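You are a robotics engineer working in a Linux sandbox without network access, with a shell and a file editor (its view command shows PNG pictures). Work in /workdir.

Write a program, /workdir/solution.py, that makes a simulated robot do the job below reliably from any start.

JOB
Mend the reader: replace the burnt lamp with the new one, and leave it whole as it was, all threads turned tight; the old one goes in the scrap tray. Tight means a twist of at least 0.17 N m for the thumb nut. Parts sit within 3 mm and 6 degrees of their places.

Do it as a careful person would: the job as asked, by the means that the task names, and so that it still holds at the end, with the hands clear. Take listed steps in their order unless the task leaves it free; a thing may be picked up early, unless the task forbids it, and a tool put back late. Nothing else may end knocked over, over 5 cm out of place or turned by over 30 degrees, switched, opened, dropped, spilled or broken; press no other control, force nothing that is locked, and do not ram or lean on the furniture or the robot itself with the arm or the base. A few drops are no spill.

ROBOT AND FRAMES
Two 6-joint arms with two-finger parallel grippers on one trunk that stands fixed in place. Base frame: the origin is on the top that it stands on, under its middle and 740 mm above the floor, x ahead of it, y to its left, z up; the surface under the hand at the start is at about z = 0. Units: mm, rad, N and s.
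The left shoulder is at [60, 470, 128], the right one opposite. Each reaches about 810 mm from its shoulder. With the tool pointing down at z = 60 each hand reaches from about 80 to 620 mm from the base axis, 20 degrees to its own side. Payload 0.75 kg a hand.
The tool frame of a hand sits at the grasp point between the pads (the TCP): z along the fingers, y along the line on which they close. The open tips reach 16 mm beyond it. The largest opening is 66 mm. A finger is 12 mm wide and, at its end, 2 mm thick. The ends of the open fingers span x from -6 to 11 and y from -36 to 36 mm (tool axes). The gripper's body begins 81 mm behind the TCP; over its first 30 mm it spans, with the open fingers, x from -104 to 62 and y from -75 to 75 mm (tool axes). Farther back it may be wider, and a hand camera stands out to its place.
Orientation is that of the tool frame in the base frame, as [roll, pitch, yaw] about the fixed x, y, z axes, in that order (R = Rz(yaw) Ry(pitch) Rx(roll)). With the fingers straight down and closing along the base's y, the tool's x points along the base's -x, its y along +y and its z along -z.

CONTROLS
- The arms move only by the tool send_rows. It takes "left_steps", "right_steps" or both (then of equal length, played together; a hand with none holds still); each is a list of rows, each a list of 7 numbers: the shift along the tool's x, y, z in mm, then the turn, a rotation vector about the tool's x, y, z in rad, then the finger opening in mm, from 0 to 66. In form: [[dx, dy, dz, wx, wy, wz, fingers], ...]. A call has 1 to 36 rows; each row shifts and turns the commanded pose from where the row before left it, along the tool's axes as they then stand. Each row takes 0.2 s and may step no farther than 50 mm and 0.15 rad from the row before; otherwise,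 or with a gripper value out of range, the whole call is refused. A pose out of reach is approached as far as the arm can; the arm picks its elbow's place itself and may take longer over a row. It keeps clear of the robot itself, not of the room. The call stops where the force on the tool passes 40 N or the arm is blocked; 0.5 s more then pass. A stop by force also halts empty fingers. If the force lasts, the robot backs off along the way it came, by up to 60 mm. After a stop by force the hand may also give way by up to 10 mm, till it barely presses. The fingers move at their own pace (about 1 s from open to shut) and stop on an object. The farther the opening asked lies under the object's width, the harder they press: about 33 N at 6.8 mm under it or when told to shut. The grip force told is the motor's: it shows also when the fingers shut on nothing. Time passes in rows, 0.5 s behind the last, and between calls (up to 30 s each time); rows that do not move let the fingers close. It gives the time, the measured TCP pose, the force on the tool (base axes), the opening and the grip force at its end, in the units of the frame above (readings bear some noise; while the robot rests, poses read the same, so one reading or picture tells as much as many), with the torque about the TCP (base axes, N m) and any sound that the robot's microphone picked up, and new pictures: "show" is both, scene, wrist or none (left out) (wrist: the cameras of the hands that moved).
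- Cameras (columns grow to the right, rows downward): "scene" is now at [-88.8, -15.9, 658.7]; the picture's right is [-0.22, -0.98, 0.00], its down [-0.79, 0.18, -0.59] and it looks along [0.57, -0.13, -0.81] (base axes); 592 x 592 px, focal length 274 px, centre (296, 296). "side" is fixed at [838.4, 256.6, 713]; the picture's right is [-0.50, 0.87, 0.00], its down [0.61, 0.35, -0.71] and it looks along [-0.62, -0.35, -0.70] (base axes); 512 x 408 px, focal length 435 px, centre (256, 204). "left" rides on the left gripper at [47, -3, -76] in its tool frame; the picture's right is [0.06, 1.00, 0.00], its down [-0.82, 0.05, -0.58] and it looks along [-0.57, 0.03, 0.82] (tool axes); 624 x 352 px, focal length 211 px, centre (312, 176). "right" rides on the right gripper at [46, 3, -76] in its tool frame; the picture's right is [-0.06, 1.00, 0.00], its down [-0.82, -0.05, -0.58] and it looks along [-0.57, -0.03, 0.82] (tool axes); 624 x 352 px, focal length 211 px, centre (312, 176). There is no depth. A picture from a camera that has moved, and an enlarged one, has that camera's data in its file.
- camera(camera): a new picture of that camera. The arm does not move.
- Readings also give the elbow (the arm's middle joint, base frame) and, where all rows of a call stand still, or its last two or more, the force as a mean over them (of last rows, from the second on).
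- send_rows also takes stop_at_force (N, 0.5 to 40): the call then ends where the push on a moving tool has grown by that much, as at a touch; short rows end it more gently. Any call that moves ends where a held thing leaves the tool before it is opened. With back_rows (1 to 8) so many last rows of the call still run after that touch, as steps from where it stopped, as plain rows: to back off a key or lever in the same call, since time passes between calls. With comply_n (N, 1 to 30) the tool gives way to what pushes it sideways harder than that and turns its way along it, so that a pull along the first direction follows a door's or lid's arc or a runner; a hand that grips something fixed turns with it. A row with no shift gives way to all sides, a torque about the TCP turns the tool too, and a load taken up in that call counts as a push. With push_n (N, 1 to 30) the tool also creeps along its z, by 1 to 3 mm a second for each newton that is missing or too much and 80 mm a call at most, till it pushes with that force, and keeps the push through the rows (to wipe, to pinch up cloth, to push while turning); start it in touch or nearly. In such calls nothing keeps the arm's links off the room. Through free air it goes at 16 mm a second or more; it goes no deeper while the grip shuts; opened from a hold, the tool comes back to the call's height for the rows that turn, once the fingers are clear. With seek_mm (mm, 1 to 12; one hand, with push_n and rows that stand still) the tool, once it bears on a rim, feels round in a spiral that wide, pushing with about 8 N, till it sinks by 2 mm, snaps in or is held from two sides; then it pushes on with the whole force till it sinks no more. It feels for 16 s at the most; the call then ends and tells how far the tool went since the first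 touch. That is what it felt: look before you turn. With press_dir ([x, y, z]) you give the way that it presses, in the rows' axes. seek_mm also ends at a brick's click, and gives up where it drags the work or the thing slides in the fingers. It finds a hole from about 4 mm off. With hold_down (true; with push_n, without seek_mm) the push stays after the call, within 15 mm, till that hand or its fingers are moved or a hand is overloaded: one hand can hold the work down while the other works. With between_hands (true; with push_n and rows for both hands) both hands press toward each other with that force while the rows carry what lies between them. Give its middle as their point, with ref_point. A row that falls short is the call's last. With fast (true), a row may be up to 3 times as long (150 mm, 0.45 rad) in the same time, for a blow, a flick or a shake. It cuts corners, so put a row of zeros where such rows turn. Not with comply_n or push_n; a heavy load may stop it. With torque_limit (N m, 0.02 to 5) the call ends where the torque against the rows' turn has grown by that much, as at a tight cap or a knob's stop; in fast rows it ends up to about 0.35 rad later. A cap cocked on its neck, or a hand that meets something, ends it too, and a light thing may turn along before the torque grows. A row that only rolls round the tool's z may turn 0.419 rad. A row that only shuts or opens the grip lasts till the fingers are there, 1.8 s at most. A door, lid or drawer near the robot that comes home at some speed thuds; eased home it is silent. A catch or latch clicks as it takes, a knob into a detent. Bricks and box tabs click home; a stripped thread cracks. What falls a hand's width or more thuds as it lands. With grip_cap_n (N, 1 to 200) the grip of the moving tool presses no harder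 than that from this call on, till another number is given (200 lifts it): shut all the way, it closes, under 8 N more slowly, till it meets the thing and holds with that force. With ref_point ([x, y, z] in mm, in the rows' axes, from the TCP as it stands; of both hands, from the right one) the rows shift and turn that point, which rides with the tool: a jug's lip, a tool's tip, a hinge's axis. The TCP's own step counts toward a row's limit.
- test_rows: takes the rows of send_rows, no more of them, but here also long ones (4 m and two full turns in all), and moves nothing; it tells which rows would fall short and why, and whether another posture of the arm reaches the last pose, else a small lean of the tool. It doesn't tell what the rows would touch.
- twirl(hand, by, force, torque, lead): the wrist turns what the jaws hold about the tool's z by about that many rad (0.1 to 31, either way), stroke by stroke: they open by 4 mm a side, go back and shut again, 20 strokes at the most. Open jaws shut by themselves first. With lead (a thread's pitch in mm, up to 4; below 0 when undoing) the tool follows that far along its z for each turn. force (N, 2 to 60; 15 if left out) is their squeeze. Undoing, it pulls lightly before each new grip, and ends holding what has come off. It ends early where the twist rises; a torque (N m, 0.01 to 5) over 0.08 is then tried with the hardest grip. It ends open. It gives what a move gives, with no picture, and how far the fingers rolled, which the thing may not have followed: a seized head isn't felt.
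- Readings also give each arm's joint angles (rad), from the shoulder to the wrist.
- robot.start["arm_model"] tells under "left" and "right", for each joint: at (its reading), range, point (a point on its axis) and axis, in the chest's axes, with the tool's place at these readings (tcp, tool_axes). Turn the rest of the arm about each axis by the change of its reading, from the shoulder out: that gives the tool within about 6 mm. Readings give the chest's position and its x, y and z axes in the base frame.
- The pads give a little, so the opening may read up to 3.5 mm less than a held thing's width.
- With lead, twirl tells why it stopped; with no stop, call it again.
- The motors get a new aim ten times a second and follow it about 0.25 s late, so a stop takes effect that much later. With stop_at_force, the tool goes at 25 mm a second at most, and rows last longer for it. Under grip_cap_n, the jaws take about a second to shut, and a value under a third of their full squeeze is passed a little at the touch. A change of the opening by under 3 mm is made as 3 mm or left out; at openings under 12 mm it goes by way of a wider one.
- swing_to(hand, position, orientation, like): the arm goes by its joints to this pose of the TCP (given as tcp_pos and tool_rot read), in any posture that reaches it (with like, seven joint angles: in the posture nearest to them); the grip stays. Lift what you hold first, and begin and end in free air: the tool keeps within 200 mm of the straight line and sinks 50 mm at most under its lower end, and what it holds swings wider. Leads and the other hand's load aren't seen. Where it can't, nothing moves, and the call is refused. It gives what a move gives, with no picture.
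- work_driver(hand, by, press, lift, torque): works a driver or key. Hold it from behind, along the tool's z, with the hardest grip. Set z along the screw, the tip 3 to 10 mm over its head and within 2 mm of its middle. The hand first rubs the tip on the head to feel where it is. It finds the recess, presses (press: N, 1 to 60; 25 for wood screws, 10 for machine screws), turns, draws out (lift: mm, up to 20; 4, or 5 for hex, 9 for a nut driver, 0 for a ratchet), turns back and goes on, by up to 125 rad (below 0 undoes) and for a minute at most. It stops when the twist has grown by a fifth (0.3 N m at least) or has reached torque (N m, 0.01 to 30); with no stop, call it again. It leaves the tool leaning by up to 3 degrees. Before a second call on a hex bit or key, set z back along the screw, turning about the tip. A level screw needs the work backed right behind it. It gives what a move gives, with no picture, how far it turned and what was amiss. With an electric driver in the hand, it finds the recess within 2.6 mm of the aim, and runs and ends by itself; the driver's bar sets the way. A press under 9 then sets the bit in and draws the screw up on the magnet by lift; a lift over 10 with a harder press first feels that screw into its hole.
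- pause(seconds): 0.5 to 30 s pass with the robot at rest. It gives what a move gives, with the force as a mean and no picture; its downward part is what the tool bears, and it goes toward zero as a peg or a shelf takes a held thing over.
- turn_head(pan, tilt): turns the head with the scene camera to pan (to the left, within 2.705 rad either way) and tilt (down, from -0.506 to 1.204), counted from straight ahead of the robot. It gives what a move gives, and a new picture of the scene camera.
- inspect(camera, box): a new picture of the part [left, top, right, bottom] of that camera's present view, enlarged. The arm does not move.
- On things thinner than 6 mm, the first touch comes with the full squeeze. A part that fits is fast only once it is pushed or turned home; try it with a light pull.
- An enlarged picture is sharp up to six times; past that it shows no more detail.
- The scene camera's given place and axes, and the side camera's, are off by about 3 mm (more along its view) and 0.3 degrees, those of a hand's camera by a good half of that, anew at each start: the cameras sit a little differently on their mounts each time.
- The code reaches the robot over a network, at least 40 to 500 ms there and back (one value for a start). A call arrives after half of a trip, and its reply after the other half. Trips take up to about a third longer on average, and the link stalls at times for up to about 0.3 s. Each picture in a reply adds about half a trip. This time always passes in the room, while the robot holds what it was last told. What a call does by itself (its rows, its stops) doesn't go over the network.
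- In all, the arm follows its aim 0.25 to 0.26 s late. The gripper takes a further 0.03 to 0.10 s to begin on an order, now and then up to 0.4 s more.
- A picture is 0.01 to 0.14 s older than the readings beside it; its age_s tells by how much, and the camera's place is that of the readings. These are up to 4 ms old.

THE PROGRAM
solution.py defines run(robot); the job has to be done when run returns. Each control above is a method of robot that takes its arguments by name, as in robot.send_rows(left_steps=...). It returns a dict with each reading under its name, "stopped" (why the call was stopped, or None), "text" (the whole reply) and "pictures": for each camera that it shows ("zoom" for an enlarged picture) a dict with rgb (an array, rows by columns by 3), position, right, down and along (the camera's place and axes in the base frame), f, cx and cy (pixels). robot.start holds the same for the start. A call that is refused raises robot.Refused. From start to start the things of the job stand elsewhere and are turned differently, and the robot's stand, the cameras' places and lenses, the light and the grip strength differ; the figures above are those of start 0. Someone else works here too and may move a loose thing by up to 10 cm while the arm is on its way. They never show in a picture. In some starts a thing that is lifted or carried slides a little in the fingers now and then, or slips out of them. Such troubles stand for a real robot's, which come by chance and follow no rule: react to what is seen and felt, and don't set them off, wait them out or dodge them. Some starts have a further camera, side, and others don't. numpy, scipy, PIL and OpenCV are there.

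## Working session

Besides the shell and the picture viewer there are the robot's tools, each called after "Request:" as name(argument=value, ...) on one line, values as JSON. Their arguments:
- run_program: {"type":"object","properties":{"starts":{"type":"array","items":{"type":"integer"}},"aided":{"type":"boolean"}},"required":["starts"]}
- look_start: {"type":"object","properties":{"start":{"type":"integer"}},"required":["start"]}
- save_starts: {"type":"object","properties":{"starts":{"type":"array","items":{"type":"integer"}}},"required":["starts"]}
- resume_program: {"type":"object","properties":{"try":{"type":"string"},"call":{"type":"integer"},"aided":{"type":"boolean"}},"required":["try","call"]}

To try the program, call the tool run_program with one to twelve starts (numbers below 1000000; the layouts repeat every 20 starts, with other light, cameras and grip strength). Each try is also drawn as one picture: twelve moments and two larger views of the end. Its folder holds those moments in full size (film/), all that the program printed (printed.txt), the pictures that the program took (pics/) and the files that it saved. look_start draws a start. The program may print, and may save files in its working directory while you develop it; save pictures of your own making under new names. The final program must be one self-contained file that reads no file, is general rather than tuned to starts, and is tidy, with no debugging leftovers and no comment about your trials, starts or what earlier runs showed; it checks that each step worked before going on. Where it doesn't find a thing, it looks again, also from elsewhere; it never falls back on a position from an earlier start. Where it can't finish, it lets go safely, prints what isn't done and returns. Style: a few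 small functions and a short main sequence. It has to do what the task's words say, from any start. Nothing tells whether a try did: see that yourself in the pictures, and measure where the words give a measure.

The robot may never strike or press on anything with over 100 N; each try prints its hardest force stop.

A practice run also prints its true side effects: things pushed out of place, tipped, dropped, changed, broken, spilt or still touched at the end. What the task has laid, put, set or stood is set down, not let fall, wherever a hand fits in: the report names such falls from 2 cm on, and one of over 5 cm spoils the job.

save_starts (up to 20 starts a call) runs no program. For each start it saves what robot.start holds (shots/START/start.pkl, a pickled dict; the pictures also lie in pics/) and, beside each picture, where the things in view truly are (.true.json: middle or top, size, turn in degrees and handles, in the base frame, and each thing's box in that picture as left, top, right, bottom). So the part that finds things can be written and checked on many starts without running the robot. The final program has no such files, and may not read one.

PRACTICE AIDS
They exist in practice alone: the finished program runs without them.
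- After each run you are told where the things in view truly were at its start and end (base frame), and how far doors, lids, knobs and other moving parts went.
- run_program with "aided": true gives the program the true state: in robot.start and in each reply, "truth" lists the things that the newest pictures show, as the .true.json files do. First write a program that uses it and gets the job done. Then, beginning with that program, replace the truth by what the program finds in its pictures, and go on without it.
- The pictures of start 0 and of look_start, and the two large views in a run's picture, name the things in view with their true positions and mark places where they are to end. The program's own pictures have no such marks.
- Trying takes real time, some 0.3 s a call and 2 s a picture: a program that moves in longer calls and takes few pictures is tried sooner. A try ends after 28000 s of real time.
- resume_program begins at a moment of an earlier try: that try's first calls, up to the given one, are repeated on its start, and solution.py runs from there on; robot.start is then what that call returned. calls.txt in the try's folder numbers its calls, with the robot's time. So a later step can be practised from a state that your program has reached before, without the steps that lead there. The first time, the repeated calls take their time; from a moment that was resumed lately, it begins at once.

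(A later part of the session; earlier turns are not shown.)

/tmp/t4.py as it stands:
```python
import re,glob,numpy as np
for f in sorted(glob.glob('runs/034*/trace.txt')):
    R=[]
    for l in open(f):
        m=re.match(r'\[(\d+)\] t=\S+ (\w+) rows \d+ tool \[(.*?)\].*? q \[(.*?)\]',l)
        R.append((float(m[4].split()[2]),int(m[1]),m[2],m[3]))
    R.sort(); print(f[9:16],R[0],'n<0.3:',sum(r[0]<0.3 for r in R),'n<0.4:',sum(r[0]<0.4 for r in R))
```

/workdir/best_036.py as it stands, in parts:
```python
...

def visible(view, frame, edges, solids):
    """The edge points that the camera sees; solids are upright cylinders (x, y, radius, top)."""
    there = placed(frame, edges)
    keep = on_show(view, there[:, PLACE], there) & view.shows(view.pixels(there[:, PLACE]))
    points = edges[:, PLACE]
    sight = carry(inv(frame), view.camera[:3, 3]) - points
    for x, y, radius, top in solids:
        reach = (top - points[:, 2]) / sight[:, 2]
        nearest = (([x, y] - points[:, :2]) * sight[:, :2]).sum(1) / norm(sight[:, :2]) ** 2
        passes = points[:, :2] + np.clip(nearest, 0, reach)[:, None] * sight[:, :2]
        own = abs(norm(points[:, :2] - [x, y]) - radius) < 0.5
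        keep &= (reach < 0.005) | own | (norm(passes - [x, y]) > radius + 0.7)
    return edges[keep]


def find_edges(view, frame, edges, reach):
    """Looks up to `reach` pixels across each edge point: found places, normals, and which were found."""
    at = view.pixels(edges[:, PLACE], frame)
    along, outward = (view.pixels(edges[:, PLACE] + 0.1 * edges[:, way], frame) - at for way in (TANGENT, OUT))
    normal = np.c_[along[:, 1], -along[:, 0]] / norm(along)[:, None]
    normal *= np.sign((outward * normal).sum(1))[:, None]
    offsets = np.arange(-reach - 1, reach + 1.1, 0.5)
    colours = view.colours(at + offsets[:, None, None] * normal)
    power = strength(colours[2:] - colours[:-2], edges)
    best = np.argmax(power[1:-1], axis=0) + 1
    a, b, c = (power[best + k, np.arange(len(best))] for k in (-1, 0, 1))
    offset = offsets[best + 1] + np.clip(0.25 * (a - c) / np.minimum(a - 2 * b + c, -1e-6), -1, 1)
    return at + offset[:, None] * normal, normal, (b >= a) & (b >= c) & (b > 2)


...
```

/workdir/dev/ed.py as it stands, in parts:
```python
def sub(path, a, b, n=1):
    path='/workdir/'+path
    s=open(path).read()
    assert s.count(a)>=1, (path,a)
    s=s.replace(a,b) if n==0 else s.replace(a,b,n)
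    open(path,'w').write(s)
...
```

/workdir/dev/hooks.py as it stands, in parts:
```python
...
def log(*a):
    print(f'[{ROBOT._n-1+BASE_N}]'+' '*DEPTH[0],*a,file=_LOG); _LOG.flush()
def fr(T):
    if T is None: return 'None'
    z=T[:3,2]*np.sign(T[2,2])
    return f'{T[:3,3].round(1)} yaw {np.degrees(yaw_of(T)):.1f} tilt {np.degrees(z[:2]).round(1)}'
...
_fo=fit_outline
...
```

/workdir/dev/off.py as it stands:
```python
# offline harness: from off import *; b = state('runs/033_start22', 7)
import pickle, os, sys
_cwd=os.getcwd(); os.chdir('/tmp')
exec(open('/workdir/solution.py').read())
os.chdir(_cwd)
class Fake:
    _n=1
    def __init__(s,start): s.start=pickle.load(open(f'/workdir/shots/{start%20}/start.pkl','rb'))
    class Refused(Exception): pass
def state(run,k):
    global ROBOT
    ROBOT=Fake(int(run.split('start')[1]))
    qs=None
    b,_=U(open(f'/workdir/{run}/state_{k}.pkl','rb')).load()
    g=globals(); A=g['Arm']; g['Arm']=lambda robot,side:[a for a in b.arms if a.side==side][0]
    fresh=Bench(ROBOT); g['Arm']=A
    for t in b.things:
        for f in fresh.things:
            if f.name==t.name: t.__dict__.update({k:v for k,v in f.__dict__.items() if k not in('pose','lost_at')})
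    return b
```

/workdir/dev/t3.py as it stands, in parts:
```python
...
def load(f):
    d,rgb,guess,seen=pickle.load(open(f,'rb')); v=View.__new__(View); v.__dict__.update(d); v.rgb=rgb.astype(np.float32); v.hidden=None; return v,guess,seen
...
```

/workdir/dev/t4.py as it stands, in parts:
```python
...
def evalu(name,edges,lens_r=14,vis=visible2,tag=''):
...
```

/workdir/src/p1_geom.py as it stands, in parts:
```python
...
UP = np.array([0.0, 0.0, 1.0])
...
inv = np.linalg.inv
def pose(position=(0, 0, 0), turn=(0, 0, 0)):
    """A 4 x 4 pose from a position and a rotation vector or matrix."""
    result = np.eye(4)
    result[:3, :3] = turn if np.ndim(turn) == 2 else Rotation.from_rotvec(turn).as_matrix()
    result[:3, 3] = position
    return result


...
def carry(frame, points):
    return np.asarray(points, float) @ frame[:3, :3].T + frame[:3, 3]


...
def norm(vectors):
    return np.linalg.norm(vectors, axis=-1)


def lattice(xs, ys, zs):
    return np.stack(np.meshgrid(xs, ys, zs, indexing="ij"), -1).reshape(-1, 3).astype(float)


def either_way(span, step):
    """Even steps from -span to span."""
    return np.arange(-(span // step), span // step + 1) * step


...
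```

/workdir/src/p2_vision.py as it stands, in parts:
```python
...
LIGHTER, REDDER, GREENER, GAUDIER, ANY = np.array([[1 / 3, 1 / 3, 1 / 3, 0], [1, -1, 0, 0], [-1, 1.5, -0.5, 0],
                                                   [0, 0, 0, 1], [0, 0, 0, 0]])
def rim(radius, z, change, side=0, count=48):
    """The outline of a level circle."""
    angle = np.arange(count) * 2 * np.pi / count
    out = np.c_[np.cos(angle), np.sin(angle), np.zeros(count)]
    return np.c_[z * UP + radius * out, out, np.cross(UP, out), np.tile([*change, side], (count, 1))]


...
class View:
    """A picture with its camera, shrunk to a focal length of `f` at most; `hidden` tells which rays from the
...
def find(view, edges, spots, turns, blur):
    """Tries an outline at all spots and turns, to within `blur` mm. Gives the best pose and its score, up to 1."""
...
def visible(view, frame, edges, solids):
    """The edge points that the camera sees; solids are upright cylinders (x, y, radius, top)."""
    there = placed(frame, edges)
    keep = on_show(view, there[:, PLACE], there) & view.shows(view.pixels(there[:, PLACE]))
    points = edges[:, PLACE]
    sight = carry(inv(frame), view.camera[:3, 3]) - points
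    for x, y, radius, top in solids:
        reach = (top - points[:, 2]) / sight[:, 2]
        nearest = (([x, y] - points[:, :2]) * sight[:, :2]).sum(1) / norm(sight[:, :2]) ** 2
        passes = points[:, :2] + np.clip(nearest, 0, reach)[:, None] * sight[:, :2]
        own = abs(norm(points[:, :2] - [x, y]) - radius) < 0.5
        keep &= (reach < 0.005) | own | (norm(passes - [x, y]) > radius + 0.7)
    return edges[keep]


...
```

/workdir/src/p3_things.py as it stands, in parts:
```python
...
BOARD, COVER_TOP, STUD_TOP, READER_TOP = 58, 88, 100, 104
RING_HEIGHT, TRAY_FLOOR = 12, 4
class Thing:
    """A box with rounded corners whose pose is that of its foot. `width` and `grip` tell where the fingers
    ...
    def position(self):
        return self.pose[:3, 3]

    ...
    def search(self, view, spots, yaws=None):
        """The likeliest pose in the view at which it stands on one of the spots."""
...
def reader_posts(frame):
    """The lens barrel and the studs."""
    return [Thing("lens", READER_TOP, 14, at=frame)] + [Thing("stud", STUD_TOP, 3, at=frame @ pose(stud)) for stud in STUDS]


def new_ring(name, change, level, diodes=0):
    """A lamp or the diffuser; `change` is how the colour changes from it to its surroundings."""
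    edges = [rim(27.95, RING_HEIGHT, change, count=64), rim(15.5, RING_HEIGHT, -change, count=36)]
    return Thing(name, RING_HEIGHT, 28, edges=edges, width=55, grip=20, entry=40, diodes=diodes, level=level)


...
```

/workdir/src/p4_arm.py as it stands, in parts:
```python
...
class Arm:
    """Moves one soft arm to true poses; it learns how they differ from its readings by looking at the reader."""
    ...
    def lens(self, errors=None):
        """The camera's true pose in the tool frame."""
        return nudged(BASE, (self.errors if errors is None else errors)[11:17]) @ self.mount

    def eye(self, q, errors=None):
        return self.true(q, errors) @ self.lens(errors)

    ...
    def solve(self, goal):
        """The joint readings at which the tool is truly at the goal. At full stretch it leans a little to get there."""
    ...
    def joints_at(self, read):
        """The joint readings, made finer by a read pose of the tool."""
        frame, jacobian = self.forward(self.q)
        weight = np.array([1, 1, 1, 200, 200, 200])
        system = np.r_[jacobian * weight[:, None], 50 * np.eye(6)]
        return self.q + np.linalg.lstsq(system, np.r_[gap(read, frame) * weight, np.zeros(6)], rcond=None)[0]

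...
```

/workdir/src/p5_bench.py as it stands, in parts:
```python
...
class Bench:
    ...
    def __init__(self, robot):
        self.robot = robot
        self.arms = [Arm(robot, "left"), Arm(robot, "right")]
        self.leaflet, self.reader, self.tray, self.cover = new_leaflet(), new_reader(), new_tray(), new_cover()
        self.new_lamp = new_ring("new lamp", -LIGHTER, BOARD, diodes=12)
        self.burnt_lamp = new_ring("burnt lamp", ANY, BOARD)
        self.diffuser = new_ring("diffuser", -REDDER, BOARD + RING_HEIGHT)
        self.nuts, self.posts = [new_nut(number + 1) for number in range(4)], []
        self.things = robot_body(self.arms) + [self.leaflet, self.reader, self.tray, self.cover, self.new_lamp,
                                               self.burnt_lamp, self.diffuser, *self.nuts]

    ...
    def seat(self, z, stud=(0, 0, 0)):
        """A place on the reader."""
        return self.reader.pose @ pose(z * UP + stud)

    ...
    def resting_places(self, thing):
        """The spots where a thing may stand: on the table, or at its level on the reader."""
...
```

View /tmp/m.png

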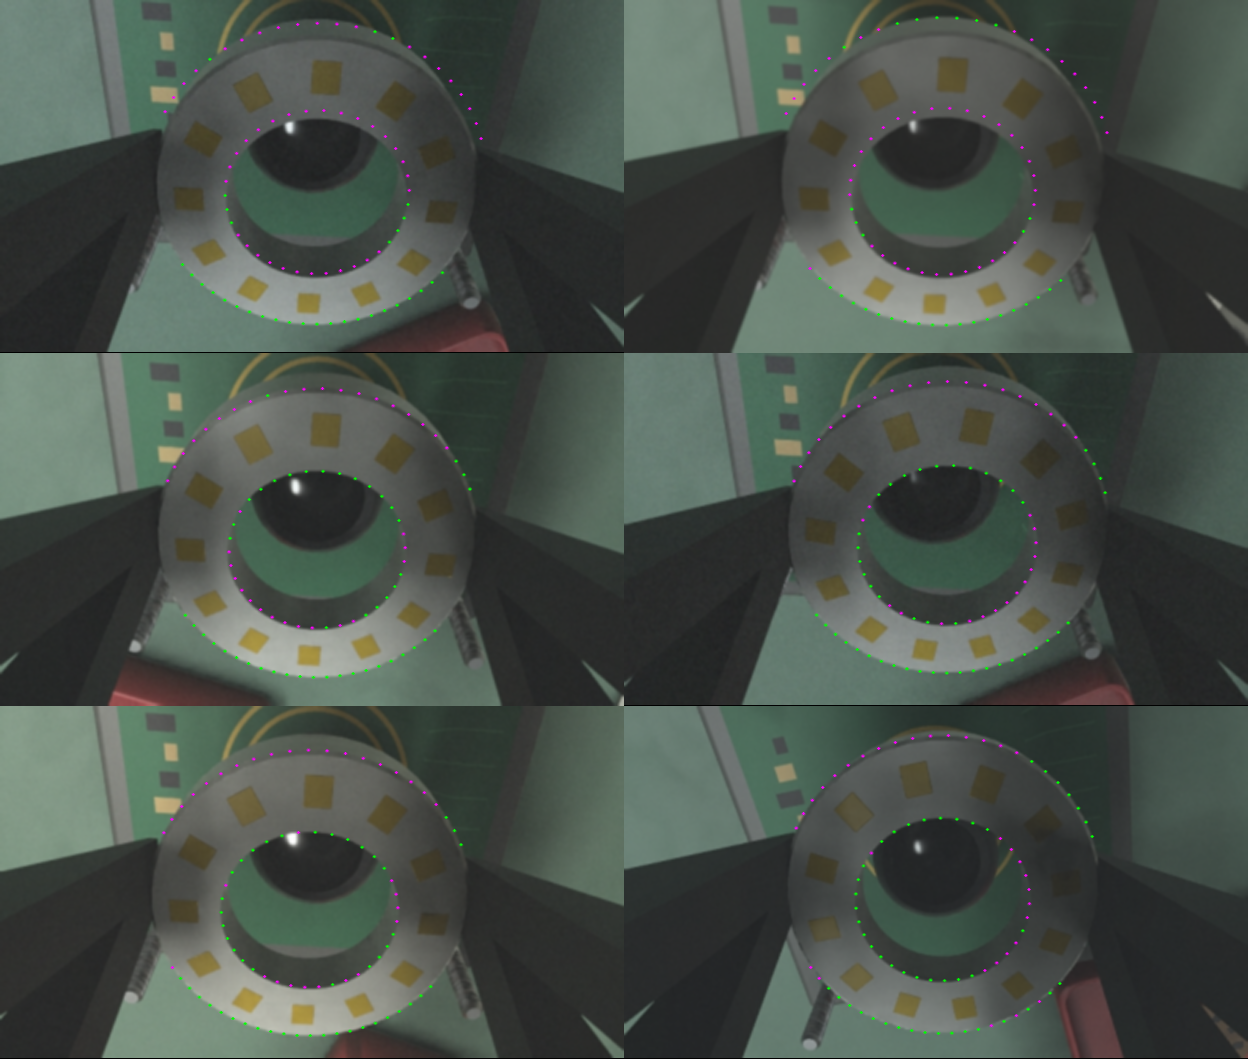

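```bash
cd /workdir && cat > dev/t5.py <<'EOF'
from t4 import *
off.visible=visible2
def loads(name,E,tag):
    R=[]
    for c in C:
        if c.name!=name or c.kind!='load': continue
        held=c.guess; turn=np.kron(np.eye(2),held[:3,:3])
        spots=held[:3,3]*[1,0,1]+lattice(either_way(8,1),[0],either_way(6,1))
        g=find(c.view,E,spots,[pose(turn=held[:3,:3])],1.5)[0]
        p,_,sh=off._fo(c.view,g,E,(),turn.T@np.diag([3,1,2,.002,.002,1e-4])**2@turn)
        R.append((sh,*p[:3,3]))
    R=np.array(R); print(f'{tag:20s}',name,'load share',np.sort(R[:,0])[:4].round(2),np.median(R[:,0]).round(2),'mean',R[:,1:].mean(0),'sd',R[:,1:].std(0))
    return R
for name,ch in (('new lamp',-LIGHTER),('diffuser',-REDDER),('burnt lamp',ANY)):
    M={'old':[rim(27.95,12,ch,count=64),rim(15.5,12,-ch,count=36)],
       'A':[rim(27.95,12,ch,-1,64),rim(15.5,12,-ch,count=36)],
       'B':[rim(27.95,12,ch,-1,64),rim(15.5,12,-ch,count=36),rim(27.95,0,GREENER if name=='new lamp' else ch,1,40)],
       'B2':[rim(27.95,12,ch,-1,64),rim(15.5,12,-ch,count=36),rim(27.95,0,ANY,1,40)],
       'C':[rim(27.95,12,ch+GREENER*(name=='new lamp'),0,64),rim(15.5,12,-ch,count=36)],
       }
    for k,E in M.items():
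        E=np.vstack(E)
        if name!='burnt lamp': loads(name,E,k)
        evalu(name,E,15.5,tag=k)
EOF
PYTHONPATH=dev:$PYTHONPATH python3 dev/t5.py | grep -v "('load'" | cut -c1-220
```

```text
417 Counter({('burnt lamp', 'look', False): 93, ('diffuser', 'look', True): 73, ('diffuser', 'look', False): 71, ('new lamp', 'look', False): 61, ('burnt lamp', 'look', True): 46, ('new lamp', 'look', True): 26, ('new la
old                  new lamp load share [0.4  0.41 0.6  0.6 ] 0.66 mean [-0.66  0.06 20.27] sd [1.03 0.35 1.21]
old                          new lamp ('look', '') 61 share min [0.71 0.73 0.77 0.77] med 0.90 err mean [ 0. -0.  0.] sd [0.01 0.01 0.01] max [0.  0.  0.1] ('035_start55', 557)
old                          new lamp ('look', 'reader') 26 share min [0.93 0.94 0.96 0.96] med 0.98 err mean [ 0.13 -0.06  0.32] sd [0.4  0.4  0.21] max [1.  0.7 0.9] ('034_start44', 596)
A                    new lamp load share [0.65 0.66 0.68 0.69] 0.79 mean [-0.37 -0.05 20.  ] sd [0.72 0.35 0.89]
A                            new lamp ('look', '') 61 share min [0.8  0.8  0.8  0.81] med 0.95 err mean [ 0.01 -0.   -0.01] sd [0.11 0.06 0.16] max [0.5 0.3 0.6] ('034_start40', 570)
A                            new lamp ('look', 'reader') 26 share min [0.93 0.96 0.96 1.  ] med 1.00 err mean [ 0.14 -0.09  0.29] sd [0.4  0.41 0.2 ] max [1.  0.7 0.8] ('035_start49', 567)
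B                    new lamp load share [0.57 0.58 0.63 0.63] 0.75 mean [-0.4  -0.04 20.04] sd [0.71 0.36 0.88]
B                            new lamp ('look', '') 61 share min [0.69 0.7  0.7  0.71] med 0.86 err mean [ 0.02  0.   -0.02] sd [0.11 0.07 0.17] max [0.5 0.3 0.6] ('035_start46', 534)
B                            new lamp ('look', 'reader') 26 share min [0.68 0.68 0.69 0.71] med 0.76 err mean [ 0.14 -0.12  0.27] sd [0.4  0.41 0.2 ] max [1.  0.7 0.7] ('034_start32', 559)
B2                   new lamp load share [0.68 0.68 0.72 0.73] 0.84 mean [-0.45 -0.04 20.09] sd [0.73 0.36 0.88]
B2                           new lamp ('look', '') 61 share min [0.76 0.77 0.78 0.78] med 0.89 err mean [ 0.03 -0.01 -0.12] sd [0.11 0.12 0.18] max [0.4 0.3 0.4] ('034_start22', 524)
B2                           new lamp ('look', 'reader') 26 share min [0.74 0.79 0.81 0.82] med 0.92 err mean [ 0.15 -0.21  0.21] sd [0.39 0.39 0.2 ] max [1.  0.9 0.6] ('035_start55', 594)
C                    new lamp load share [0.51 0.51 0.57 0.57] 0.65 mean [-0.43 -0.03 20.06] sd [0.81 0.37 0.9 ]
C                            new lamp ('look', '') 61 share min [0.72 0.76 0.77 0.77] med 0.90 err mean [0.01 0.01 0.02] sd [0.05 0.04 0.08] max [0.4 0.3 0.6] ('035_start55', 557)
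C                            new lamp ('look', 'reader') 26 share min [0.94 0.96 0.96 0.96] med 0.98 err mean [ 0.13 -0.06  0.34] sd [0.4  0.4  0.22] max [1.  0.7 0.9] ('035_start49', 567)
old                  diffuser load share [0.71 0.8  0.82 0.85] 0.9 mean [-0.13 -0.02 19.89] sd [0.73 0.36 0.99]
old                          diffuser ('look', '') 71 share min [0.88 0.89 0.89 0.9 ] med 0.98 err mean [-0.    0.    0.01] sd [0.01 0.01 0.03] max [0.  0.1 0.1] ('034_start33', 574)
old                          diffuser ('look', 'reader') 73 share min [0.78 0.78 0.78 0.8 ] med 0.88 err mean [0.01 0.1  0.25] sd [0.32 0.36 0.23] max [0.8 0.7 0.8] ('034_start44', 440)
A                    diffuser load share [0.82 0.84 0.84 0.85] 0.95 mean [ 0.19 -0.05 19.55] sd [0.67 0.36 0.91]
A                            diffuser ('look', '') 71 share min [0.9  0.92 0.95 0.95] med 0.99 err mean [-0.03  0.05  0.12] sd [0.04 0.06 0.07] max [0.1 0.2 0.3] ('034_start22', 566)
A                            diffuser ('look', 'reader') 73 share min [0.59 0.62 0.63 0.65] med 0.82 err mean [-0.01  0.14  0.28] sd [0.36 0.47 0.28] max [1.3 1.6 1.5] ('034_start27', 631)
B                    diffuser load share [0.74 0.74 0.75 0.76] 0.83 mean [ 0.08 -0.04 19.69] sd [0.65 0.36 0.87]
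B                            diffuser ('look', '') 71 share min [0.86 0.88 0.88 0.88] med 0.92 err mean [0.02 0.01 0.  ] sd [0.03 0.04 0.09] max [0.1 0.1 0.2] ('034_start33', 456)
B                            diffuser ('look', 'reader') 73 share min [0.65 0.66 0.66 0.67] med 0.78 err mean [0.02 0.05 0.17] sd [0.33 0.36 0.23] max [0.9 0.7 0.7] ('034_start44', 440)
B2                   diffuser load share [0.73 0.74 0.74 0.75] 0.85 mean [ 0.06 -0.04 19.71] sd [0.64 0.36 0.95]
B2                           diffuser ('look', '') 71 share min [0.88 0.89 0.89 0.89] med 0.93 err mean [ 0.02 -0.   -0.02] sd [0.03 0.04 0.09] max [0.1 0.2 0.3] ('035_start52', 571)
B2                           diffuser ('look', 'reader') 73 share min [0.64 0.64 0.66 0.67] med 0.80 err mean [0.03 0.04 0.15] sd [0.34 0.36 0.24] max [1.  0.7 0.8] ('035_start50', 428)
C                    diffuser load share [0.71 0.8  0.82 0.85] 0.9 mean [-0.13 -0.02 19.89] sd [0.73 0.36 0.99]
C                            diffuser ('look', '') 71 share min [0.88 0.89 0.89 0.9 ] med 0.98 err mean [-0.    0.    0.01] sd [0.01 0.01 0.03] max [0.  0.1 0.1] ('034_start33', 574)
C                            diffuser ('look', 'reader') 73 share min [0.78 0.78 0.78 0.8 ] med 0.88 err mean [0.01 0.1  0.25] sd [0.32 0.36 0.23] max [0.8 0.7 0.8] ('034_start44', 440)
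old                          burnt lamp ('look', '') 93 share min [0.69 0.7  0.71 0.73] med 0.85 err mean [-0.  0.  0.] sd [0.01 0.02 0.04] max [0.1 0.1 0.2] ('035_start47', 494)
old                          burnt lamp ('look', 'reader') 46 share min [0.72 0.73 0.76 0.76] med 0.85 err mean [-0.06  0.06  0.13] sd [0.41 0.42 0.25] max [0.8 1.1 0.7] ('034_start46', 461)
A                            burnt lamp ('look', '') 93 share min [0.73 0.75 0.75 0.76] med 0.85 err mean [0.01 0.02 0.  ] sd [0.05 0.07 0.11] max [0.3 0.3 0.7] ('035_start49', 494)
A                            burnt lamp ('look', 'reader') 46 share min [0.79 0.79 0.82 0.82] med 0.99 err mean [-0.06  0.05  0.12] sd [0.41 0.41 0.25] max [0.8 1.1 0.7] ('034_start32', 455)
B                            burnt lamp ('look', '') 93 share min [0.69 0.7  0.71 0.74] med 0.84 err mean [ 0.06  0.06 -0.21] sd [0.07 0.14 0.15] max [0.3 0.3 0.6] ('035_start47', 494)
B                            burnt lamp ('look', 'reader') 46 share min [0.71 0.72 0.74 0.76] med 0.88 err mean [-0.05 -0.07  0.01] sd [0.4  0.41 0.26] max [0.8 1.1 0.7] ('034_start32', 455)
B2                           burnt lamp ('look', '') 93 share min [0.69 0.7  0.71 0.74] med 0.84 err mean [ 0.06  0.06 -0.21] sd [0.07 0.14 0.15] max [0.3 0.3 0.6] ('035_start47', 494)
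B2                           burnt lamp ('look', 'reader') 46 share min [0.71 0.72 0.74 0.76] med 0.88 err mean [-0.05 -0.07  0.01] sd [0.4  0.41 0.26] max [0.8 1.1 0.7] ('034_start32', 455)
C                            burnt lamp ('look', '') 93 share min [0.69 0.7  0.71 0.73] med 0.85 err mean [-0.  0.  0.] sd [0.01 0.02 0.04] max [0.1 0.1 0.2] ('035_start47', 494)
C                            burnt lamp ('look', 'reader') 46 share min [0.72 0.73 0.76 0.76] med 0.85 err mean [-0.06  0.06  0.13] sd [0.41 0.42 0.25] max [0.8 1.1 0.7] ('034_start46', 461)
```

```bash
cd /workdir && cat > dev/t6.py <<'EOF'
from off import *
import off, glob, json, re
from PIL import Image
def pic(f):
    j=json.load(open(f[:-4]+'.json')); d=dict(j); d['rgb']=np.array(Image.open(f).convert('RGB')); return d
print(json.load(open('runs/036_start62/pics/533_zoom.json')))
print(sorted(os.listdir('runs/035_start42/pics'))[:80])
print(''.join(l for l in open('runs/035_start42/log.txt') if 'seek' in l or 'fit share' in l)[:1500])
EOF
PYTHONPATH=dev:$PYTHONPATH python3 dev/t6.py
```

```text
{'position': [282.9, -49.9, 183.6], 'right': [-0.9988, 0.0474, 0.0015], 'down': [0.0405, 0.8346, 0.5494], 'along': [0.0249, 0.5488, -0.8356], 'f': 491.2, 'cx': 314.3, 'cy': 293.7, 'age_s': 0.052}
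['000_left.json', '000_left.png', '000_right.json', '000_right.png', '000_scene.json', '000_scene.png', '000_side.json', '000_side.png', '006_scene.json', '006_scene.png', '007_scene.json', '007_scene.png', '008_zoom.json', '008_zoom.png', '009_zoom.json', '009_zoom.png', '011_zoom.json', '011_zoom.png', '015_left.json', '015_left.png', '016_zoom.json', '016_zoom.png', '020_left.json', '020_left.png', '021_zoom.json', '021_zoom.png', '024_left.json', '024_left.png', '025_zoom.json', '025_zoom.png', '029_left.json', '029_left.png', '030_zoom.json', '030_zoom.png', '033_left.json', '033_left.png', '034_zoom.json', '034_zoom.png', '036_left.json', '036_left.png', '037_zoom.json', '037_zoom.png', '039_zoom.json', '039_zoom.png', '046_right.json', '046_right.png', '047_zoom.json', '047_zoom.png', '051_right.json', '051_right.png', '052_zoom.json', '052_zoom.png', '055_right.json', '055_right.png', '056_zoom.json', '056_zoom.png', '060_right.json', '060_right.png', '061_zoom.json', '061_zoom.png', '065_right.json', '065_right.png', '066_zoom.json', '066_zoom.png', '069_right.json', '069_right.png', '070_zoom.json', '070_zoom.png', '074_scene.json', '074_scene.png', '075_zoom.json', '075_zoom.png', '076_zoom.json', '076_zoom.png', '077_scene.json', '077_scene.png', '078_zoom.json', '078_zoom.png', '079_zoom.json', '079_zoom.png']
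[5] fit share 0.87 score 0.86 [564.7   8.3   0.7] yaw 0.0 tilt [ 0.2 -0.4] pic 5
[5] > seek _ reader [245.   0.   0.] yaw -0.0 tilt [0. 0.] 
[5]  > seek_from_above _ reader _ 1.05 
[9]  fit share 1.00 score 0.94 [ 1.   0.6 -0.5] yaw -0.0 tilt [0. 0.] pic 9
[31]  fit share 1.00 score 0.99 [-1. -0.  2.] yaw 0.0 tilt [ 0. -0.] pic 31
[55] > seek _ scrap tray [281.1   6.8   0. ] yaw 0.0 tilt [0. 0.] 
[55]  > seek_from_above _ scrap tray _ 1.05 
[60]   fit share 0.66 score 0.68 [ 380.6 -145.6    0.1] yaw 98.1 tilt [-0.8 -0.8] pic 60
[60] > seek _ new lamp [281.1   6.8   0. ] yaw 0.0 tilt [0. 0.] 
[60]  > seek_from_above _ new lamp _ 1.05 
[63]   fit share 0.09 score 0.19 [395.1  61.6   0. ] yaw 0.0 tilt [-0.2 -0.1] pic 63
[63]  > seek_by_hand _ new lamp _ [281.13   6.85   0.  ] 
[67]   fit share 0.51 score 0.56 [374.8  14.   -0.3] yaw 0.0 tilt [1.1 0.4] pic 67
[74]   fit share 0.48 score 0.51 [375.   14.3  -0.8] yaw -0.0 tilt [ 0.6 -0.2] pic 74
[80]   fit share 0.73 score 0.99 [374.2  13.3   0.6] yaw 0.0 tilt [0.4 0.3] pic 80
[161]   fit share 0.88 score 0.82 [280.2 178.2   1.3] yaw 30.2 tilt [ 0.1 -0.2] pic 161
[251]   fit share 0.90 score 0.82 [ 282.2 -168.1    0.2] yaw -14.9 tilt [-0.1 -0.2] pic 251
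[336]   fit share 0.88 score 0.86 [339.7 178.9   1.4] yaw 15.1 tilt [ 0.1 -0. ] pic 336
[419]   fit share 0.93 score 0.88 [ 220.8 -170.3    0.5] yaw -14.9 tilt [ 0.  -0.2] pic 419
[425]    fit share 0.93 score 0.92 [281.4   6.8  57.7] yaw -0.0 tilt [-0.2  0.1] pic 425
[428]    fit s
```

```bash
cd /workdir && cat > dev/t6.py <<'EOF'
from off import *
import off, glob, json, re, types
from PIL import Image
from t4 import visible2
def pic(f):
    j=json.load(open(f[:-4]+'.json')); d=dict(j); d['rgb']=np.array(Image.open(f).convert('RGB')); return d
EA=np.vstack([rim(27.95,12,-LIGHTER,-1,64),rim(15.5,12,LIGHTER,count=36)])
for f in sorted(glob.glob('runs/03[457]*/log.txt')):
    run=os.path.dirname(f)
    if not os.path.exists(run+'/state_1.pkl'): continue
    b=state(run,1); L=open(f).read().split('STATE 1')[0].split('> seek _ new lamp')[-1]
    P=sorted(glob.glob(run+'/pics/*.png'),key=lambda s:int(os.path.basename(s).split('_')[0])); J=[json.load(open(p[:-4]+'.json')) for p in P]
    final=b.new_lamp.position.copy(); E0=b.new_lamp.edges; out=[]
    for k in re.findall(r'fit share.*pic (\d+)',L):
        d,img,guess,res=pickle.load(open(f'{run}/fit_{int(k):04d}.pkl','rb'))
        v=View.__new__(View); v.__dict__.update(d); v.image=img.astype(np.float32); v.hidden=None
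        scene=v.camera[2,3]>500
        cand=[i for i,j in enumerate(J) if 'zoom' in P[i] and norm(np.array(j['position'])-v.given[:3,3])<0.2 and abs(j['cx']*v.f/j['f']-0.5-v.centre[0])<0.2 and abs(j['cy']*v.f/j['f']-0.5-v.centre[1])<0.2]
        first=View(pic(P[cand[0]-1])); first.camera=v.camera
        if not scene:
            arm=min(b.arms,key=lambda a:0 if a.side in P[cand[0]-1] else 1); lens=arm.lens()
            first.hidden=v.hidden=types.MethodType(Arm.behind_fingers,types.SimpleNamespace(lens=lambda lens=lens:lens,width=66))
        t=b.new_lamp; t.pose=None; spots=b.resting_places(t); s='S' if scene else 'H'
        for E in (E0,EA):
            t.edges=E; g=t.search(first,spots)
            sh=off._fo(v,g,E,(),np.diag([5,5,1 if scene else 4,.02,.02,1e-4])**2)[2]
            s+=' %.0f/%.2f'%(norm(g[:3,3]-final),sh)
        out.append(s)
    print(run[5:],' | '.join(out))
EOF
PYTHONPATH=dev:$PYTHONPATH python3 dev/t6.py
```

```text
417 Counter({('burnt lamp', 'look', False): 93, ('diffuser', 'look', True): 73, ('diffuser', 'look', False): 71, ('new lamp', 'look', False): 61, ('burnt lamp', 'look', True): 46, ('new lamp', 'look', True): 26, ('new lamp', 'load', False): 24, ('diffuser', 'load', False): 23})
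034_start22 S 52/0.07 52/0.24 | H 1/0.53 1/0.71 | H 1/0.48 2/0.67 | H 1/0.73 1/0.77
034_start27 S 1/0.99 1/1.00
034_start32 S 0/0.99 0/1.00
034_start33 S 1/1.00 1/1.00
034_start34 S 0/1.00 0/1.00
034_start40 S 0/0.99 0/1.00
034_start41 S 1/1.00 1/1.00
034_start43 S 0/0.99 0/1.00
034_start44 S 1/1.00 1/1.00
034_start46 S 1/0.98 1/0.99
034_start48 S 1/0.99 1/1.00
034_start51 S 1/1.00 1/1.00
035_start42 S 53/0.09 53/0.22 | H 2/0.51 2/0.68 | H 2/0.47 2/0.64 | H 1/0.74 1/0.88
035_start43 S 0/1.00 0/1.00
035_start45 S 0/1.00 0/1.00
035_start46 S 1/1.00 1/1.00
035_start47 S 1/0.95 1/0.96
035_start49 S 0/1.00 0/1.00
035_start50 S 1/1.00 1/1.00
035_start52 S 0/1.00 0/1.00
035_start53 S 1/0.96 1/0.94
035_start54 S 1/0.99 1/1.00
035_start55 S 1/0.98 1/1.00
035_start56 S 0/1.00 0/1.00
037_start58 S 1/1.00 1/1.00
037_start62 S 50/0.14 50/0.22 | H 2/0.52 2/0.70 | H 2/0.51 2/0.69 | H 126/0.07 70/0.00 | H 1/0.79 1/0.82
```

```bash
cd /workdir && python3 - <<'EOF'
import sys; sys.path.insert(0,'dev')
from ed import sub, between
sub('src/p2_vision.py','''        own = abs(norm(points[:, :2] - [x, y]) - radius) < 0.5
        keep &= (reach < 0.005) | own | (norm(passes - [x, y]) > radius + 0.7)''','''        keep &= (top - points[:, 2] < 1) | (norm(passes - [x, y]) > radius + 0.7)''')
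sub('src/p3_things.py','Thing("lens", READER_TOP, 14, at=frame)','Thing("lens", READER_TOP, 15.5, at=frame)')
sub('src/p3_things.py','''def new_ring(name, change, level, diodes=0):
    """A lamp or the diffuser; `change` is how the colour changes from it to its surroundings."""
    edges = [rim(27.95, RING_HEIGHT, change, count=64), rim(15.5, RING_HEIGHT, -change, count=36)]''','''def new_ring(name, change, level, side=0, diodes=0):
    """A lamp or the diffuser; `change` is how the colour changes from it to its surroundings, on that side."""
    edges = [rim(27.95, RING_HEIGHT, change, side, 64), rim(15.5, RING_HEIGHT, -change, count=36)]''')
sub('src/p5_bench.py','new_ring("new lamp", -LIGHTER, BOARD, diodes=12)','new_ring("new lamp", -LIGHTER, BOARD, side=-1, diodes=12)')
EOF
./build.sh dev/r.py
grep -h -B1 "!! look" runs/03[3457]*/log.txt | grep -v "^--" | paste - - | sed -E 's/.*fit share (\S+) score (\S+).*the (.*) is not.*/\3 \1 \2/' | sort | uniq -c
cat > dev/t7.py <<'EOF'
from off import *
import off, glob, json, re, types
from PIL import Image
def pic(f):
    j=json.load(open(f[:-4]+'.json')); d=dict(j); d['rgb']=np.array(Image.open(f).convert('RGB')); return d
b=state('runs/037_start62',6); b.posts=reader_posts(b.reader.pose); arm=b.arms[1]
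for k in (513,517,530,533,546,551,564,571):
    p=pic(f'runs/036_start62/pics/{k}_zoom.png')
    t=b.diffuser; t.pose=b.seat(70)
    given=View(p).given; arm.q=arm.solve(given@inv(arm.mount))
    for _ in range(5): arm.q=arm.joints_at(given@inv(arm.mount))
    arm.width=66
    v=View(p,arm.behind_fingers,3.5*norm(t.position+12*UP-given[:3,3])*1.08); v.camera=arm.eye(arm.q)
    steps=either_way(6,3); g=t.search(v,t.position+lattice(steps,steps,[0]),np.zeros(1))
    top=carry(inv(g),b.reader.position+READER_TOP*UP)
    r=off._fo(v,g,t.edges,[(top[0],top[1],15.5,top[2])],np.diag([5,5,4,.02,.02,1e-4])**2); print(k,r[2],fr(r[0]))
EOF
PYTHONPATH=dev:$PYTHONPATH python3 dev/t7.py
```

```text
      1 burnt lamp 0.25 0.21
      1 cover 0.20 0.15
      1 new lamp 0.07 0.03
      1 scrap tray 0.48 0.43
      1 thumb nut 1 0.05 0.24
      1 thumb nut 1 0.13 0.14
      1 thumb nut 4 0.09 0.05
      1 thumb nut 4 0.13 0.11
513 0.726027397260274 [285.6  -3.2  71. ] yaw -0.0 tilt [ 1.1 -0.4]
517 0.6842105263157895 [285.2  -3.3  70.1] yaw 0.0 tilt [0.1 0.1]
530 0.7894736842105263 [285.9  -3.4  71.3] yaw -0.0 tilt [ 1.5 -0.5]
533 0.8070175438596491 [285.1  -3.2  70.3] yaw 0.0 tilt [0.1 0.3]
546 0.7352941176470589 [285.9  -3.2  71.7] yaw -0.0 tilt [ 1.4 -0.9]
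551 0.7894736842105263 [285.1  -3.1  70. ] yaw 0.0 tilt [0.1 0.2]
564 0.6956521739130435 [286.   -3.1  72.1] yaw -0.0 tilt [ 1.4 -0.4]
571 0.8070175438596491 [285.1  -3.   69.9] yaw -0.0 tilt [-0.   0.2]
```

```bash
cd /workdir && cat >> dev/t7.py <<'EOF'
    src=open('best_036.py').read(); new=off.visible
    exec(src[src.index('def visible'):src.index('def find_edges')],off.__dict__)
    r=off._fo(v,g,t.edges,[(top[0],top[1],14,top[2])],np.diag([5,5,4,.02,.02,1e-4])**2); print('   old',r[2]); off.visible=new
EOF
PYTHONPATH=dev:$PYTHONPATH python3 dev/t7.py; grep -n -B6 -A12 "!! look.*scrap" runs/03[3457]*/log.txt | cut -c1-200
```

```text
513 0.726027397260274 [285.6  -3.2  71. ] yaw -0.0 tilt [ 1.1 -0.4]
   old 0.7317073170731707
517 0.6842105263157895 [285.2  -3.3  70.1] yaw 0.0 tilt [0.1 0.1]
   old 0.5285714285714286
530 0.7894736842105263 [285.9  -3.4  71.3] yaw -0.0 tilt [ 1.5 -0.5]
   old 0.7555555555555555
533 0.8070175438596491 [285.1  -3.2  70.3] yaw 0.0 tilt [0.1 0.3]
   old 0.5285714285714286
546 0.7352941176470589 [285.9  -3.2  71.7] yaw -0.0 tilt [ 1.4 -0.9]
   old 0.7560975609756098
551 0.7894736842105263 [285.1  -3.1  70. ] yaw 0.0 tilt [0.1 0.2]
   old 0.5070422535211268
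564 0.6956521739130435 [286.   -3.1  72.1] yaw -0.0 tilt [ 1.4 -0.4]
   old 0.7317073170731707
571 0.8070175438596491 [285.1  -3.   69.9] yaw -0.0 tilt [-0.   0.2]
   old 0.5
runs/035_start42/log.txt-317-[489]   t=960.1 grip right [280.1   6.6  77.7] yaw 89.9 tilt [0.2 0. ] F [-1.3, -1.6, -0.3] T [0.06, -0.06, -0.04] w 54.8 32.7 
runs/035_start42/log.txt-318-[490]   go right [280.1   6.6 126.7] yaw 89.9 tilt [0.2 0. ] None calls 1 miss [0.1 0.6 4.7] [ 0.5 -0.2 -0.1] t=963.5
runs/035_start42/log.txt-319-[491] go right [280.1   6.  145.9] yaw 90.0 tilt [0.4 0.6] None calls 1 miss [-0.3 -0.6  0.6] [-0.   0.   0.1] t=965.6
runs/035_start42/log.txt-320-[492] go right [ 380.5 -145.3  145.9] yaw 8.0 tilt [ 0.1 -0.2] None calls 1 miss [0.1 0.5 1.2] [ 0.2 -0.2 -0.1] t=970.2
runs/035_start42/log.txt-321-[493] go right [ 380.5 -145.3   93.8] yaw 8.0 tilt [ 0.1 -0.2] None calls 1 miss [-0.6 -0.8  1.2] [-0.2 -0.1 -0. ] t=972.1
runs/035_start42/log.txt-322-[494]  fit share 0.48 score 0.43 [ 390.  -139.7    1.5] yaw -82.4 tilt [0.1 0. ] pic 494
runs/035_start42/log.txt:323:[494]  !! look Failed('the scrap tray is not where it was')
runs/035_start42/log.txt-324-[494] > recover _ 
runs/035_start42/log.txt-325-[496]  > seek _ scrap tray [ 380.6 -145.6    0.1] yaw -81.9 tilt [0. 0.] 160 
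runs/035_start42/log.txt-326-[496]   > seek_from_above _ scrap tray _ 1.05 
runs/035_start42/log.txt-327-[497]    go right [ 381.  -144.5  240. ] yaw 8.0 tilt [ 0.2 -0.3] None calls 1 miss [ 2.   1.5 -3.4] [-0.4  0.3 -0.2] t=977.4
runs/035_start42/log.txt-328-[498]    go right [ 300.  -390.1  240. ] yaw 18.4 tilt [-0. -0.] None calls 1 miss [ 1.3 -1.  -1.5] [-0.1 -0.   0.1] t=980.6
runs/035_start42/log.txt-329-[501]    fit share 0.84 score 0.90 [ 380.1 -142.6    0.1] yaw 97.8 tilt [-0.7 -0.7] pic 501
runs/035_start42/log.txt-330-[501]  > empty_hands _ 
runs/035_start42/log.txt-331-[501]   > put_down _ right 
runs/035_start42/log.txt-332-[502]    go right [ 139.7 -159.9  241.5] yaw 74.9 tilt [ 0.2 -0. ] None calls 1 miss [ 0.8 -0.3  0.2] [-0.2 -0.  -0. ] t=986.6
runs/035_start42/log.txt-333-[503]    go right [ 139.7 -159.9   64.7] yaw 74.9 tilt [ 0.2 -0. ] None calls 1 miss [-0.4  1.5  0.6] [ 0.3 -0.3  0.3] t=989.3
runs/035_start42/log.txt-334-[504]    go right [ 139.7 -159.9   33.7] yaw 74.9 tilt [ 0.2 -0. ] 3 calls 1 miss [-1.3  1.   0. ] [0.3 0.  0. ] t=991.5
runs/035_start42/log.txt-335-[513]    t=1006.2 lowered -0.5 calls 9 right [ 139.5 -159.6   19.2] yaw 75.1 tilt [ 0.1 -0.3] F [-0.8, -4.7, 23.9] T [-0.27, 0.06, -0.04] w 54.8 32.4 
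```

```bash
cd /workdir && grep -l "slipped" runs/*/log.txt runs/*/printed.txt 2>/dev/null; grep -n -B8 -A6 "slipped" runs/034_start41/log.txt | cut -c1-260 | head -80
```

```text
runs/034_start34/log.txt
runs/034_start40/log.txt
runs/034_start41/log.txt
runs/034_start34/printed.txt
runs/034_start40/printed.txt
runs/034_start41/printed.txt
runs/036_start58/printed.txt
237-[396]    fit share 0.92 score 0.88 [283.1  98.2  58.1] yaw -0.1 tilt [-0.2  0. ] pic 396
238-[396]   look cover [283.1  98.2  58.1] yaw -0.1 tilt [0. 0.] TRUE [280.0, 100.0, 81.0] yaw -90.0 tilt 0 est-true [ 3.1 -1.8  0.1]
239-[397]   go left [283.1  98.2 128.1] yaw -60.1 tilt [-0.  0.] 1.5 calls 1 miss [-0.8  0.   2.1] [-0.2 -0.1  0. ] t=754.9
240-[398]    fit share 0.91 score 0.84 [283.1  98.   58.2] yaw -0.0 tilt [-0.2 -0. ] pic 398
241-[398]   look cover [283.1  98.   58.2] yaw -0.0 tilt [0. 0.] TRUE [280.0, 100.0, 81.0] yaw -90.0 tilt 0 est-true [ 3.1 -2.   0.2]
242-[399]   go left [283.1  98.  107.7] yaw -60.0 tilt [-0.  0.] 1 calls 1 miss [ 0.3 -0.3 -0.1] [-0.1 -0.1 -0. ] t=756.6
243-[400]   t=758.3 grip left [283.1  97.9 107.9] yaw -60.0 tilt [0.  0.1] F [1.5, -2.0, 1.4] T [0.16, 0.24, 0.0] w 49.3 32.3 
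244-[401]       note: stopped in row 9 (left hand): the held thing left the tool; the commanded pose is now the measured one
245:[401]    !! go Failed('the cover slipped from the fingers')
246:[401]   !! pick Failed('the cover slipped from the fingers')
247:[401]  !! fetch Failed('the cover slipped from the fingers')
248-[401] > recover _ 
249-[405]  > seek _ cover [284.3  96.5  99.7] yaw -0.1 tilt [0. 0.] 
250-[405]   > seek_from_above _ cover 1.05 
251-[406]    go left [284.3  97.  240. ] yaw -60.1 tilt [-0.3  0.4] None calls 1 miss [-0.1  0.1  8.9] [-0.8 -0.5 -0. ] t=768.7
252-[407]    go left [300.  390.1 240. ] yaw -18.4 tilt [-0.  0.] None calls 1 miss [0.6 0.3 3.4] [-0.5 -0.3  0. ] t=772.1
253-[408]    go left [300.  390.1 240. ] yaw -18.4 tilt [-0.  0.] None calls 1 miss [-0.9  0.4 -0.8] [-0.4  0.2  0.1] t=773.7
--
265-[420]    fit share 0.90 score 0.84 [283.7  98.6  58.4] yaw -0.1 tilt [-0.1 -0. ] pic 420
266-[420]   look cover [283.7  98.6  58.4] yaw -0.1 tilt [0. 0.] TRUE [281.0, 101.0, 81.0] yaw -90.0 tilt 0 est-true [ 2.7 -2.4  0.4]
267-[422]   go left [283.7  98.6 107.9] yaw -60.1 tilt [-0.  0.] 1 calls 2 miss [-0.7  0.7 -0.4] [0.2 0.3 0.1] t=795.5
268-[423]   t=797.2 grip left [283.9  97.5 108.4] yaw -60.3 tilt [-0.2  0.2] F [-1.4, 0.8, 0.8] T [-0.24, 0.12, -0.01] w 49.3 33.1 
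269-[424]   go left [283.9  97.5 157. ] yaw -60.3 tilt [-0.2  0.2] None calls 1 miss [-0.9  1.9 -3.8] [ 0.8  0.5 -0. ] t=800.6
270-[424] > put_down _ left 
271-[425]  go left [284.8  95.6 168.8] yaw -60.2 tilt [-0.6  1. ] None calls 1 miss [ 0.6  0.6 -2. ] [ 0.2 -0.  -0. ] t=802.4
272-[426]      note: stopped in row 8 (left hand): the held thing left the tool; the commanded pose is now the measured one
273:[426]   !! go Failed('the cover slipped from the fingers')
274:[426]  !! put_down Failed('the cover slipped from the fingers')
275-[426] > recover _ 
276-[430]  > seek _ cover [301.9 272.9 124.8] yaw 26.3 tilt [0. 0.] 
277-[430]   > seek_from_above _ cover 1.05 
278-[431]    go left [301.  272.9 240. ] yaw -33.8 tilt [-1.5  0.6] None calls 1 miss [ 0.9 -0.8  5.1] [-0.5 -0.7 -0.2] t=812.5
279-[432]    go left [300.  390.1 240. ] yaw -18.4 tilt [-0.  0.] None calls 1 miss [0.8 1.1 2.2] [-0.3 -0.4 -0.1] t=814.7
280-[435]    fit share 0.19 score 0.35 [266.   92.4  58. ] yaw 34.4 tilt [-0.8  0.1] pic 435
```

```bash
cd /workdir && for s in 34 40 41; do echo "== $s"; grep -n -B2 "left the tool" runs/034_start$s/log.txt | cut -c1-230;  for k in $(grep "left the tool" runs/034_start$s/log.txt | sed -E 's/^\[([0-9]+)\].*/\1/'); do grep -E "^\[($((k-1))|$k)\]" runs/034_start$s/trace.txt | cut -c1-330; done; done; echo; grep -h "grip .* w 4[89]" runs/03[45]*/log.txt | sed -E 's/.* w (\S+) (\S+).*/\1 \2/' | tr '\n' ';'
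```

```text
== 34
240-[402]   go left [278.5 100.8 108.4] yaw -60.0 tilt [-0.  0.] 1 calls 2 miss [-0.4 -0.6  0.2] [-0.1 -0.   0. ] t=836.3
241-[403]   t=837.8 grip left [278.7 101.  108.2] yaw -60.0 tilt [-0.  0.] F [0.1, -0.4, 0.0] T [0.14, 0.23, -0.03] w 49.5 33.0 
242:[404]       note: stopped in row 8 (left hand): the held thing left the tool; the commanded pose is now the measured one
[403] t=837.8 left rows 2 tool [278.7 101.  108.2] yaw -60.0 tilt [-0.  0.] q [ 1.011  0.276  1.594  0.076  1.249 -0.044] aim-q [ 0.3  0.8 -1.3  0.4  1.9  0.1] F [0.1, -0.4, 0.0] tw -0.03 w 49.5 33.0 stic [ 3.7 10.   7.3  1.1  3.   2.3]
[404] t=840.6 left rows 14 tool [279.8 101.  146.6] yaw -60.0 tilt [-0.5  0.7] q [ 1.01   0.236  1.52   0.074  1.347 -0.045] aim-q [  0.  -10.3  -7.3   0.    0.    0. ] F [-2.1, 2.5, -0.8] tw -0.04 w 0.0 22.7 stic [ 3.7 10.   7.3  1.1  3.   2.3]
== 40
245-[401]   go left [333.2  98.7 107.9] yaw -60.2 tilt [-0.  0.] 1 calls 1 miss [-0.6  0.5  0.1] [ 0.1  0.2 -0.2] t=795.7
246-[402]   t=797.1 grip left [332.9  99.  107.8] yaw -60.0 tilt [ 0.  -0.1] F [-0.3, 1.0, 0.1] T [0.15, 0.16, 0.0] w 49.4 32.9 
247:[403]       note: stopped in row 6 (left hand): the held thing left the tool; the commanded pose is now the measured one
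[402] t=797.1 left rows 2 tool [332.9  99.  107.8] yaw -60.0 tilt [ 0.  -0.1] q [ 0.96   0.404  1.421 -0.076  1.337 -0.142] aim-q [-0.3  0.3 -0.5  0.9 -2.9 -2.3] F [-0.3, 1.0, 0.1] tw 0.0 w 49.4 32.9 stic [5.8 8.8 6.5 1.1 2.1 2.2]
[403] t=799.4 left rows 14 tool [334.2  98.3 135.6] yaw -60.1 tilt [-0.6  0.4] q [ 0.96   0.38   1.365 -0.08   1.405 -0.143] aim-q [  0.  -11.1  -7.1   0.    0.    0. ] F [0.9, -0.8, -0.4] tw -0.06 w 0.0 25.7 stic [5.8 8.8 6.5 1.1 2.1 2.2]
== 41
242-[399]   go left [283.1  98.  107.7] yaw -60.0 tilt [-0.  0.] 1 calls 1 miss [ 0.3 -0.3 -0.1] [-0.1 -0.1 -0. ] t=756.6
243-[400]   t=758.3 grip left [283.1  97.9 107.9] yaw -60.0 tilt [0.  0.1] F [1.5, -2.0, 1.4] T [0.16, 0.24, 0.0] w 49.3 32.3 
244:[401]       note: stopped in row 9 (left hand): the held thing left the tool; the commanded pose is now the measured one
--
270-[424] > put_down _ left 
271-[425]  go left [284.8  95.6 168.8] yaw -60.2 tilt [-0.6  1. ] None calls 1 miss [ 0.6  0.6 -2. ] [ 0.2 -0.  -0. ] t=802.4
272:[426]      note: stopped in row 8 (left hand): the held thing left the tool; the commanded pose is now the measured one
[400] t=758.3 left rows 2 tool [283.1  97.9 107.9] yaw -60.0 tilt [0.  0.1] q [ 1.024  0.303  1.568 -0.004  1.289 -0.005] aim-q [ 0.3  0.5  0.  -0.9  1.3  0.4] F [1.5, -2.0, 1.4] tw 0.0 w 49.3 32.3 stic [4.5 8.1 8.8 1.8 3.  3.9]
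[401] t=761.0 left rows 14 tool [284.   96.7 149.4] yaw -60.1 tilt [-0.4  0.5] q [ 1.024  0.268  1.477 -0.006  1.404 -0.005] aim-q [  0.  -10.3  -7.1   0.    0.    0. ] F [-1.8, 2.4, -1.7] tw 0.01 w 0.9 0.1 stic [4.5 8.1 8.8 1.8 3.  3.9]
[425] t=802.4 left rows 5 tool [284.2  95.  170.8] yaw -60.2 tilt [-0.6  1.2] q [ 1.025  0.256  1.424 -0.003  1.458 -0.007] aim-q [-0.9  2.2  3.6 -2.1 -2.8 -1.4] F [1.1, -2.0, -2.5] tw 0.05 w 49.3 32.9 stic [ 4.9 10.2  7.8  2.9  2.9  3.4]
[426] t=805.0 left rows 15 tool [301.4 272.5 174.9] yaw -33.8 tilt [-1.6  0.6] q [ 0.684 -0.159  1.928 -0.014  1.361  0.116] aim-q [ 0.  -7.4 -7.1  0.   0.   0. ] F [0.5, -0.1, 0.9] tw -0.07 w 0.0 23.1 stic [4.9 9.8 7.3 2.9 2.5 3.4]

49.4 32.4;49.4 33.1;49.3 33.0;49.3 33.0;49.3 32.4;49.3 33.0;49.5 33.2;49.5 32.7;49.5 33.0;49.5 33.4;49.5 32.6;49.4 32.9;49.4 33.0;49.4 32.4;49.3 32.3;49.3 33.1;49.5 33.3;49.4 33.1;49.4 33.1;49.5 33.0;49.5 33.2;49.3 32.6;49.3 33.0;49.4 33.0;49.4 32.1;49.2 32.7;49.2 32.4;49.5 32.7;49.5 32.6;49.4 32.4;49.4 33.2;49.5 32.2;49.5 33.1;49.4 32.7;49.4 32.8;49.3 33.0;49.3 33.0;49.4 32.9;49.4 32.8;49.4 32.6;49.4 32.8;49.3 33.0;49.3 33.4;49.5 32.8;49.5 32.9;49.4 33.0;49.4 33.5;49.5 32.6;49.5 32.4;
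```

```bash
cd /workdir && cat runs/036_start58/printed.txt; grep -n -i "left the tool\|stop" runs/036_start58/calls.txt | cut -c1-200 | head; head -5 runs/036_start58/calls.txt | cut -c1-250; wc -l runs/036_start58/calls.txt; ls runs/036_start58/pics | grep scene.png; cat runs/037_start58/printed.txt; grep STATE runs/037_start58/log.txt
```

```text
Trouble: the cover slipped from the fingers.
Trouble: the thumb nut 1 is not where it was.
The reader is mended.
1 3.3 s send_rows
2 4.9 s send_rows
3 8.0 s send_rows
4 9.9 s send_rows
5 11.3 s turn_head
1117 runs/036_start58/calls.txt
000_scene.png
006_scene.png
007_scene.png
076_scene.png
079_scene.png
1181_scene.png
668_scene.png
722_scene.png
[66] STATE 1 t 126.6
[148] STATE 2 t 299.6
[232] STATE 3 t 468.8
[313] STATE 4 t 631.1
[393] STATE 5 t 792.4
[419] STATE 6 t 839.2
[447] STATE 7 t 889.3
```

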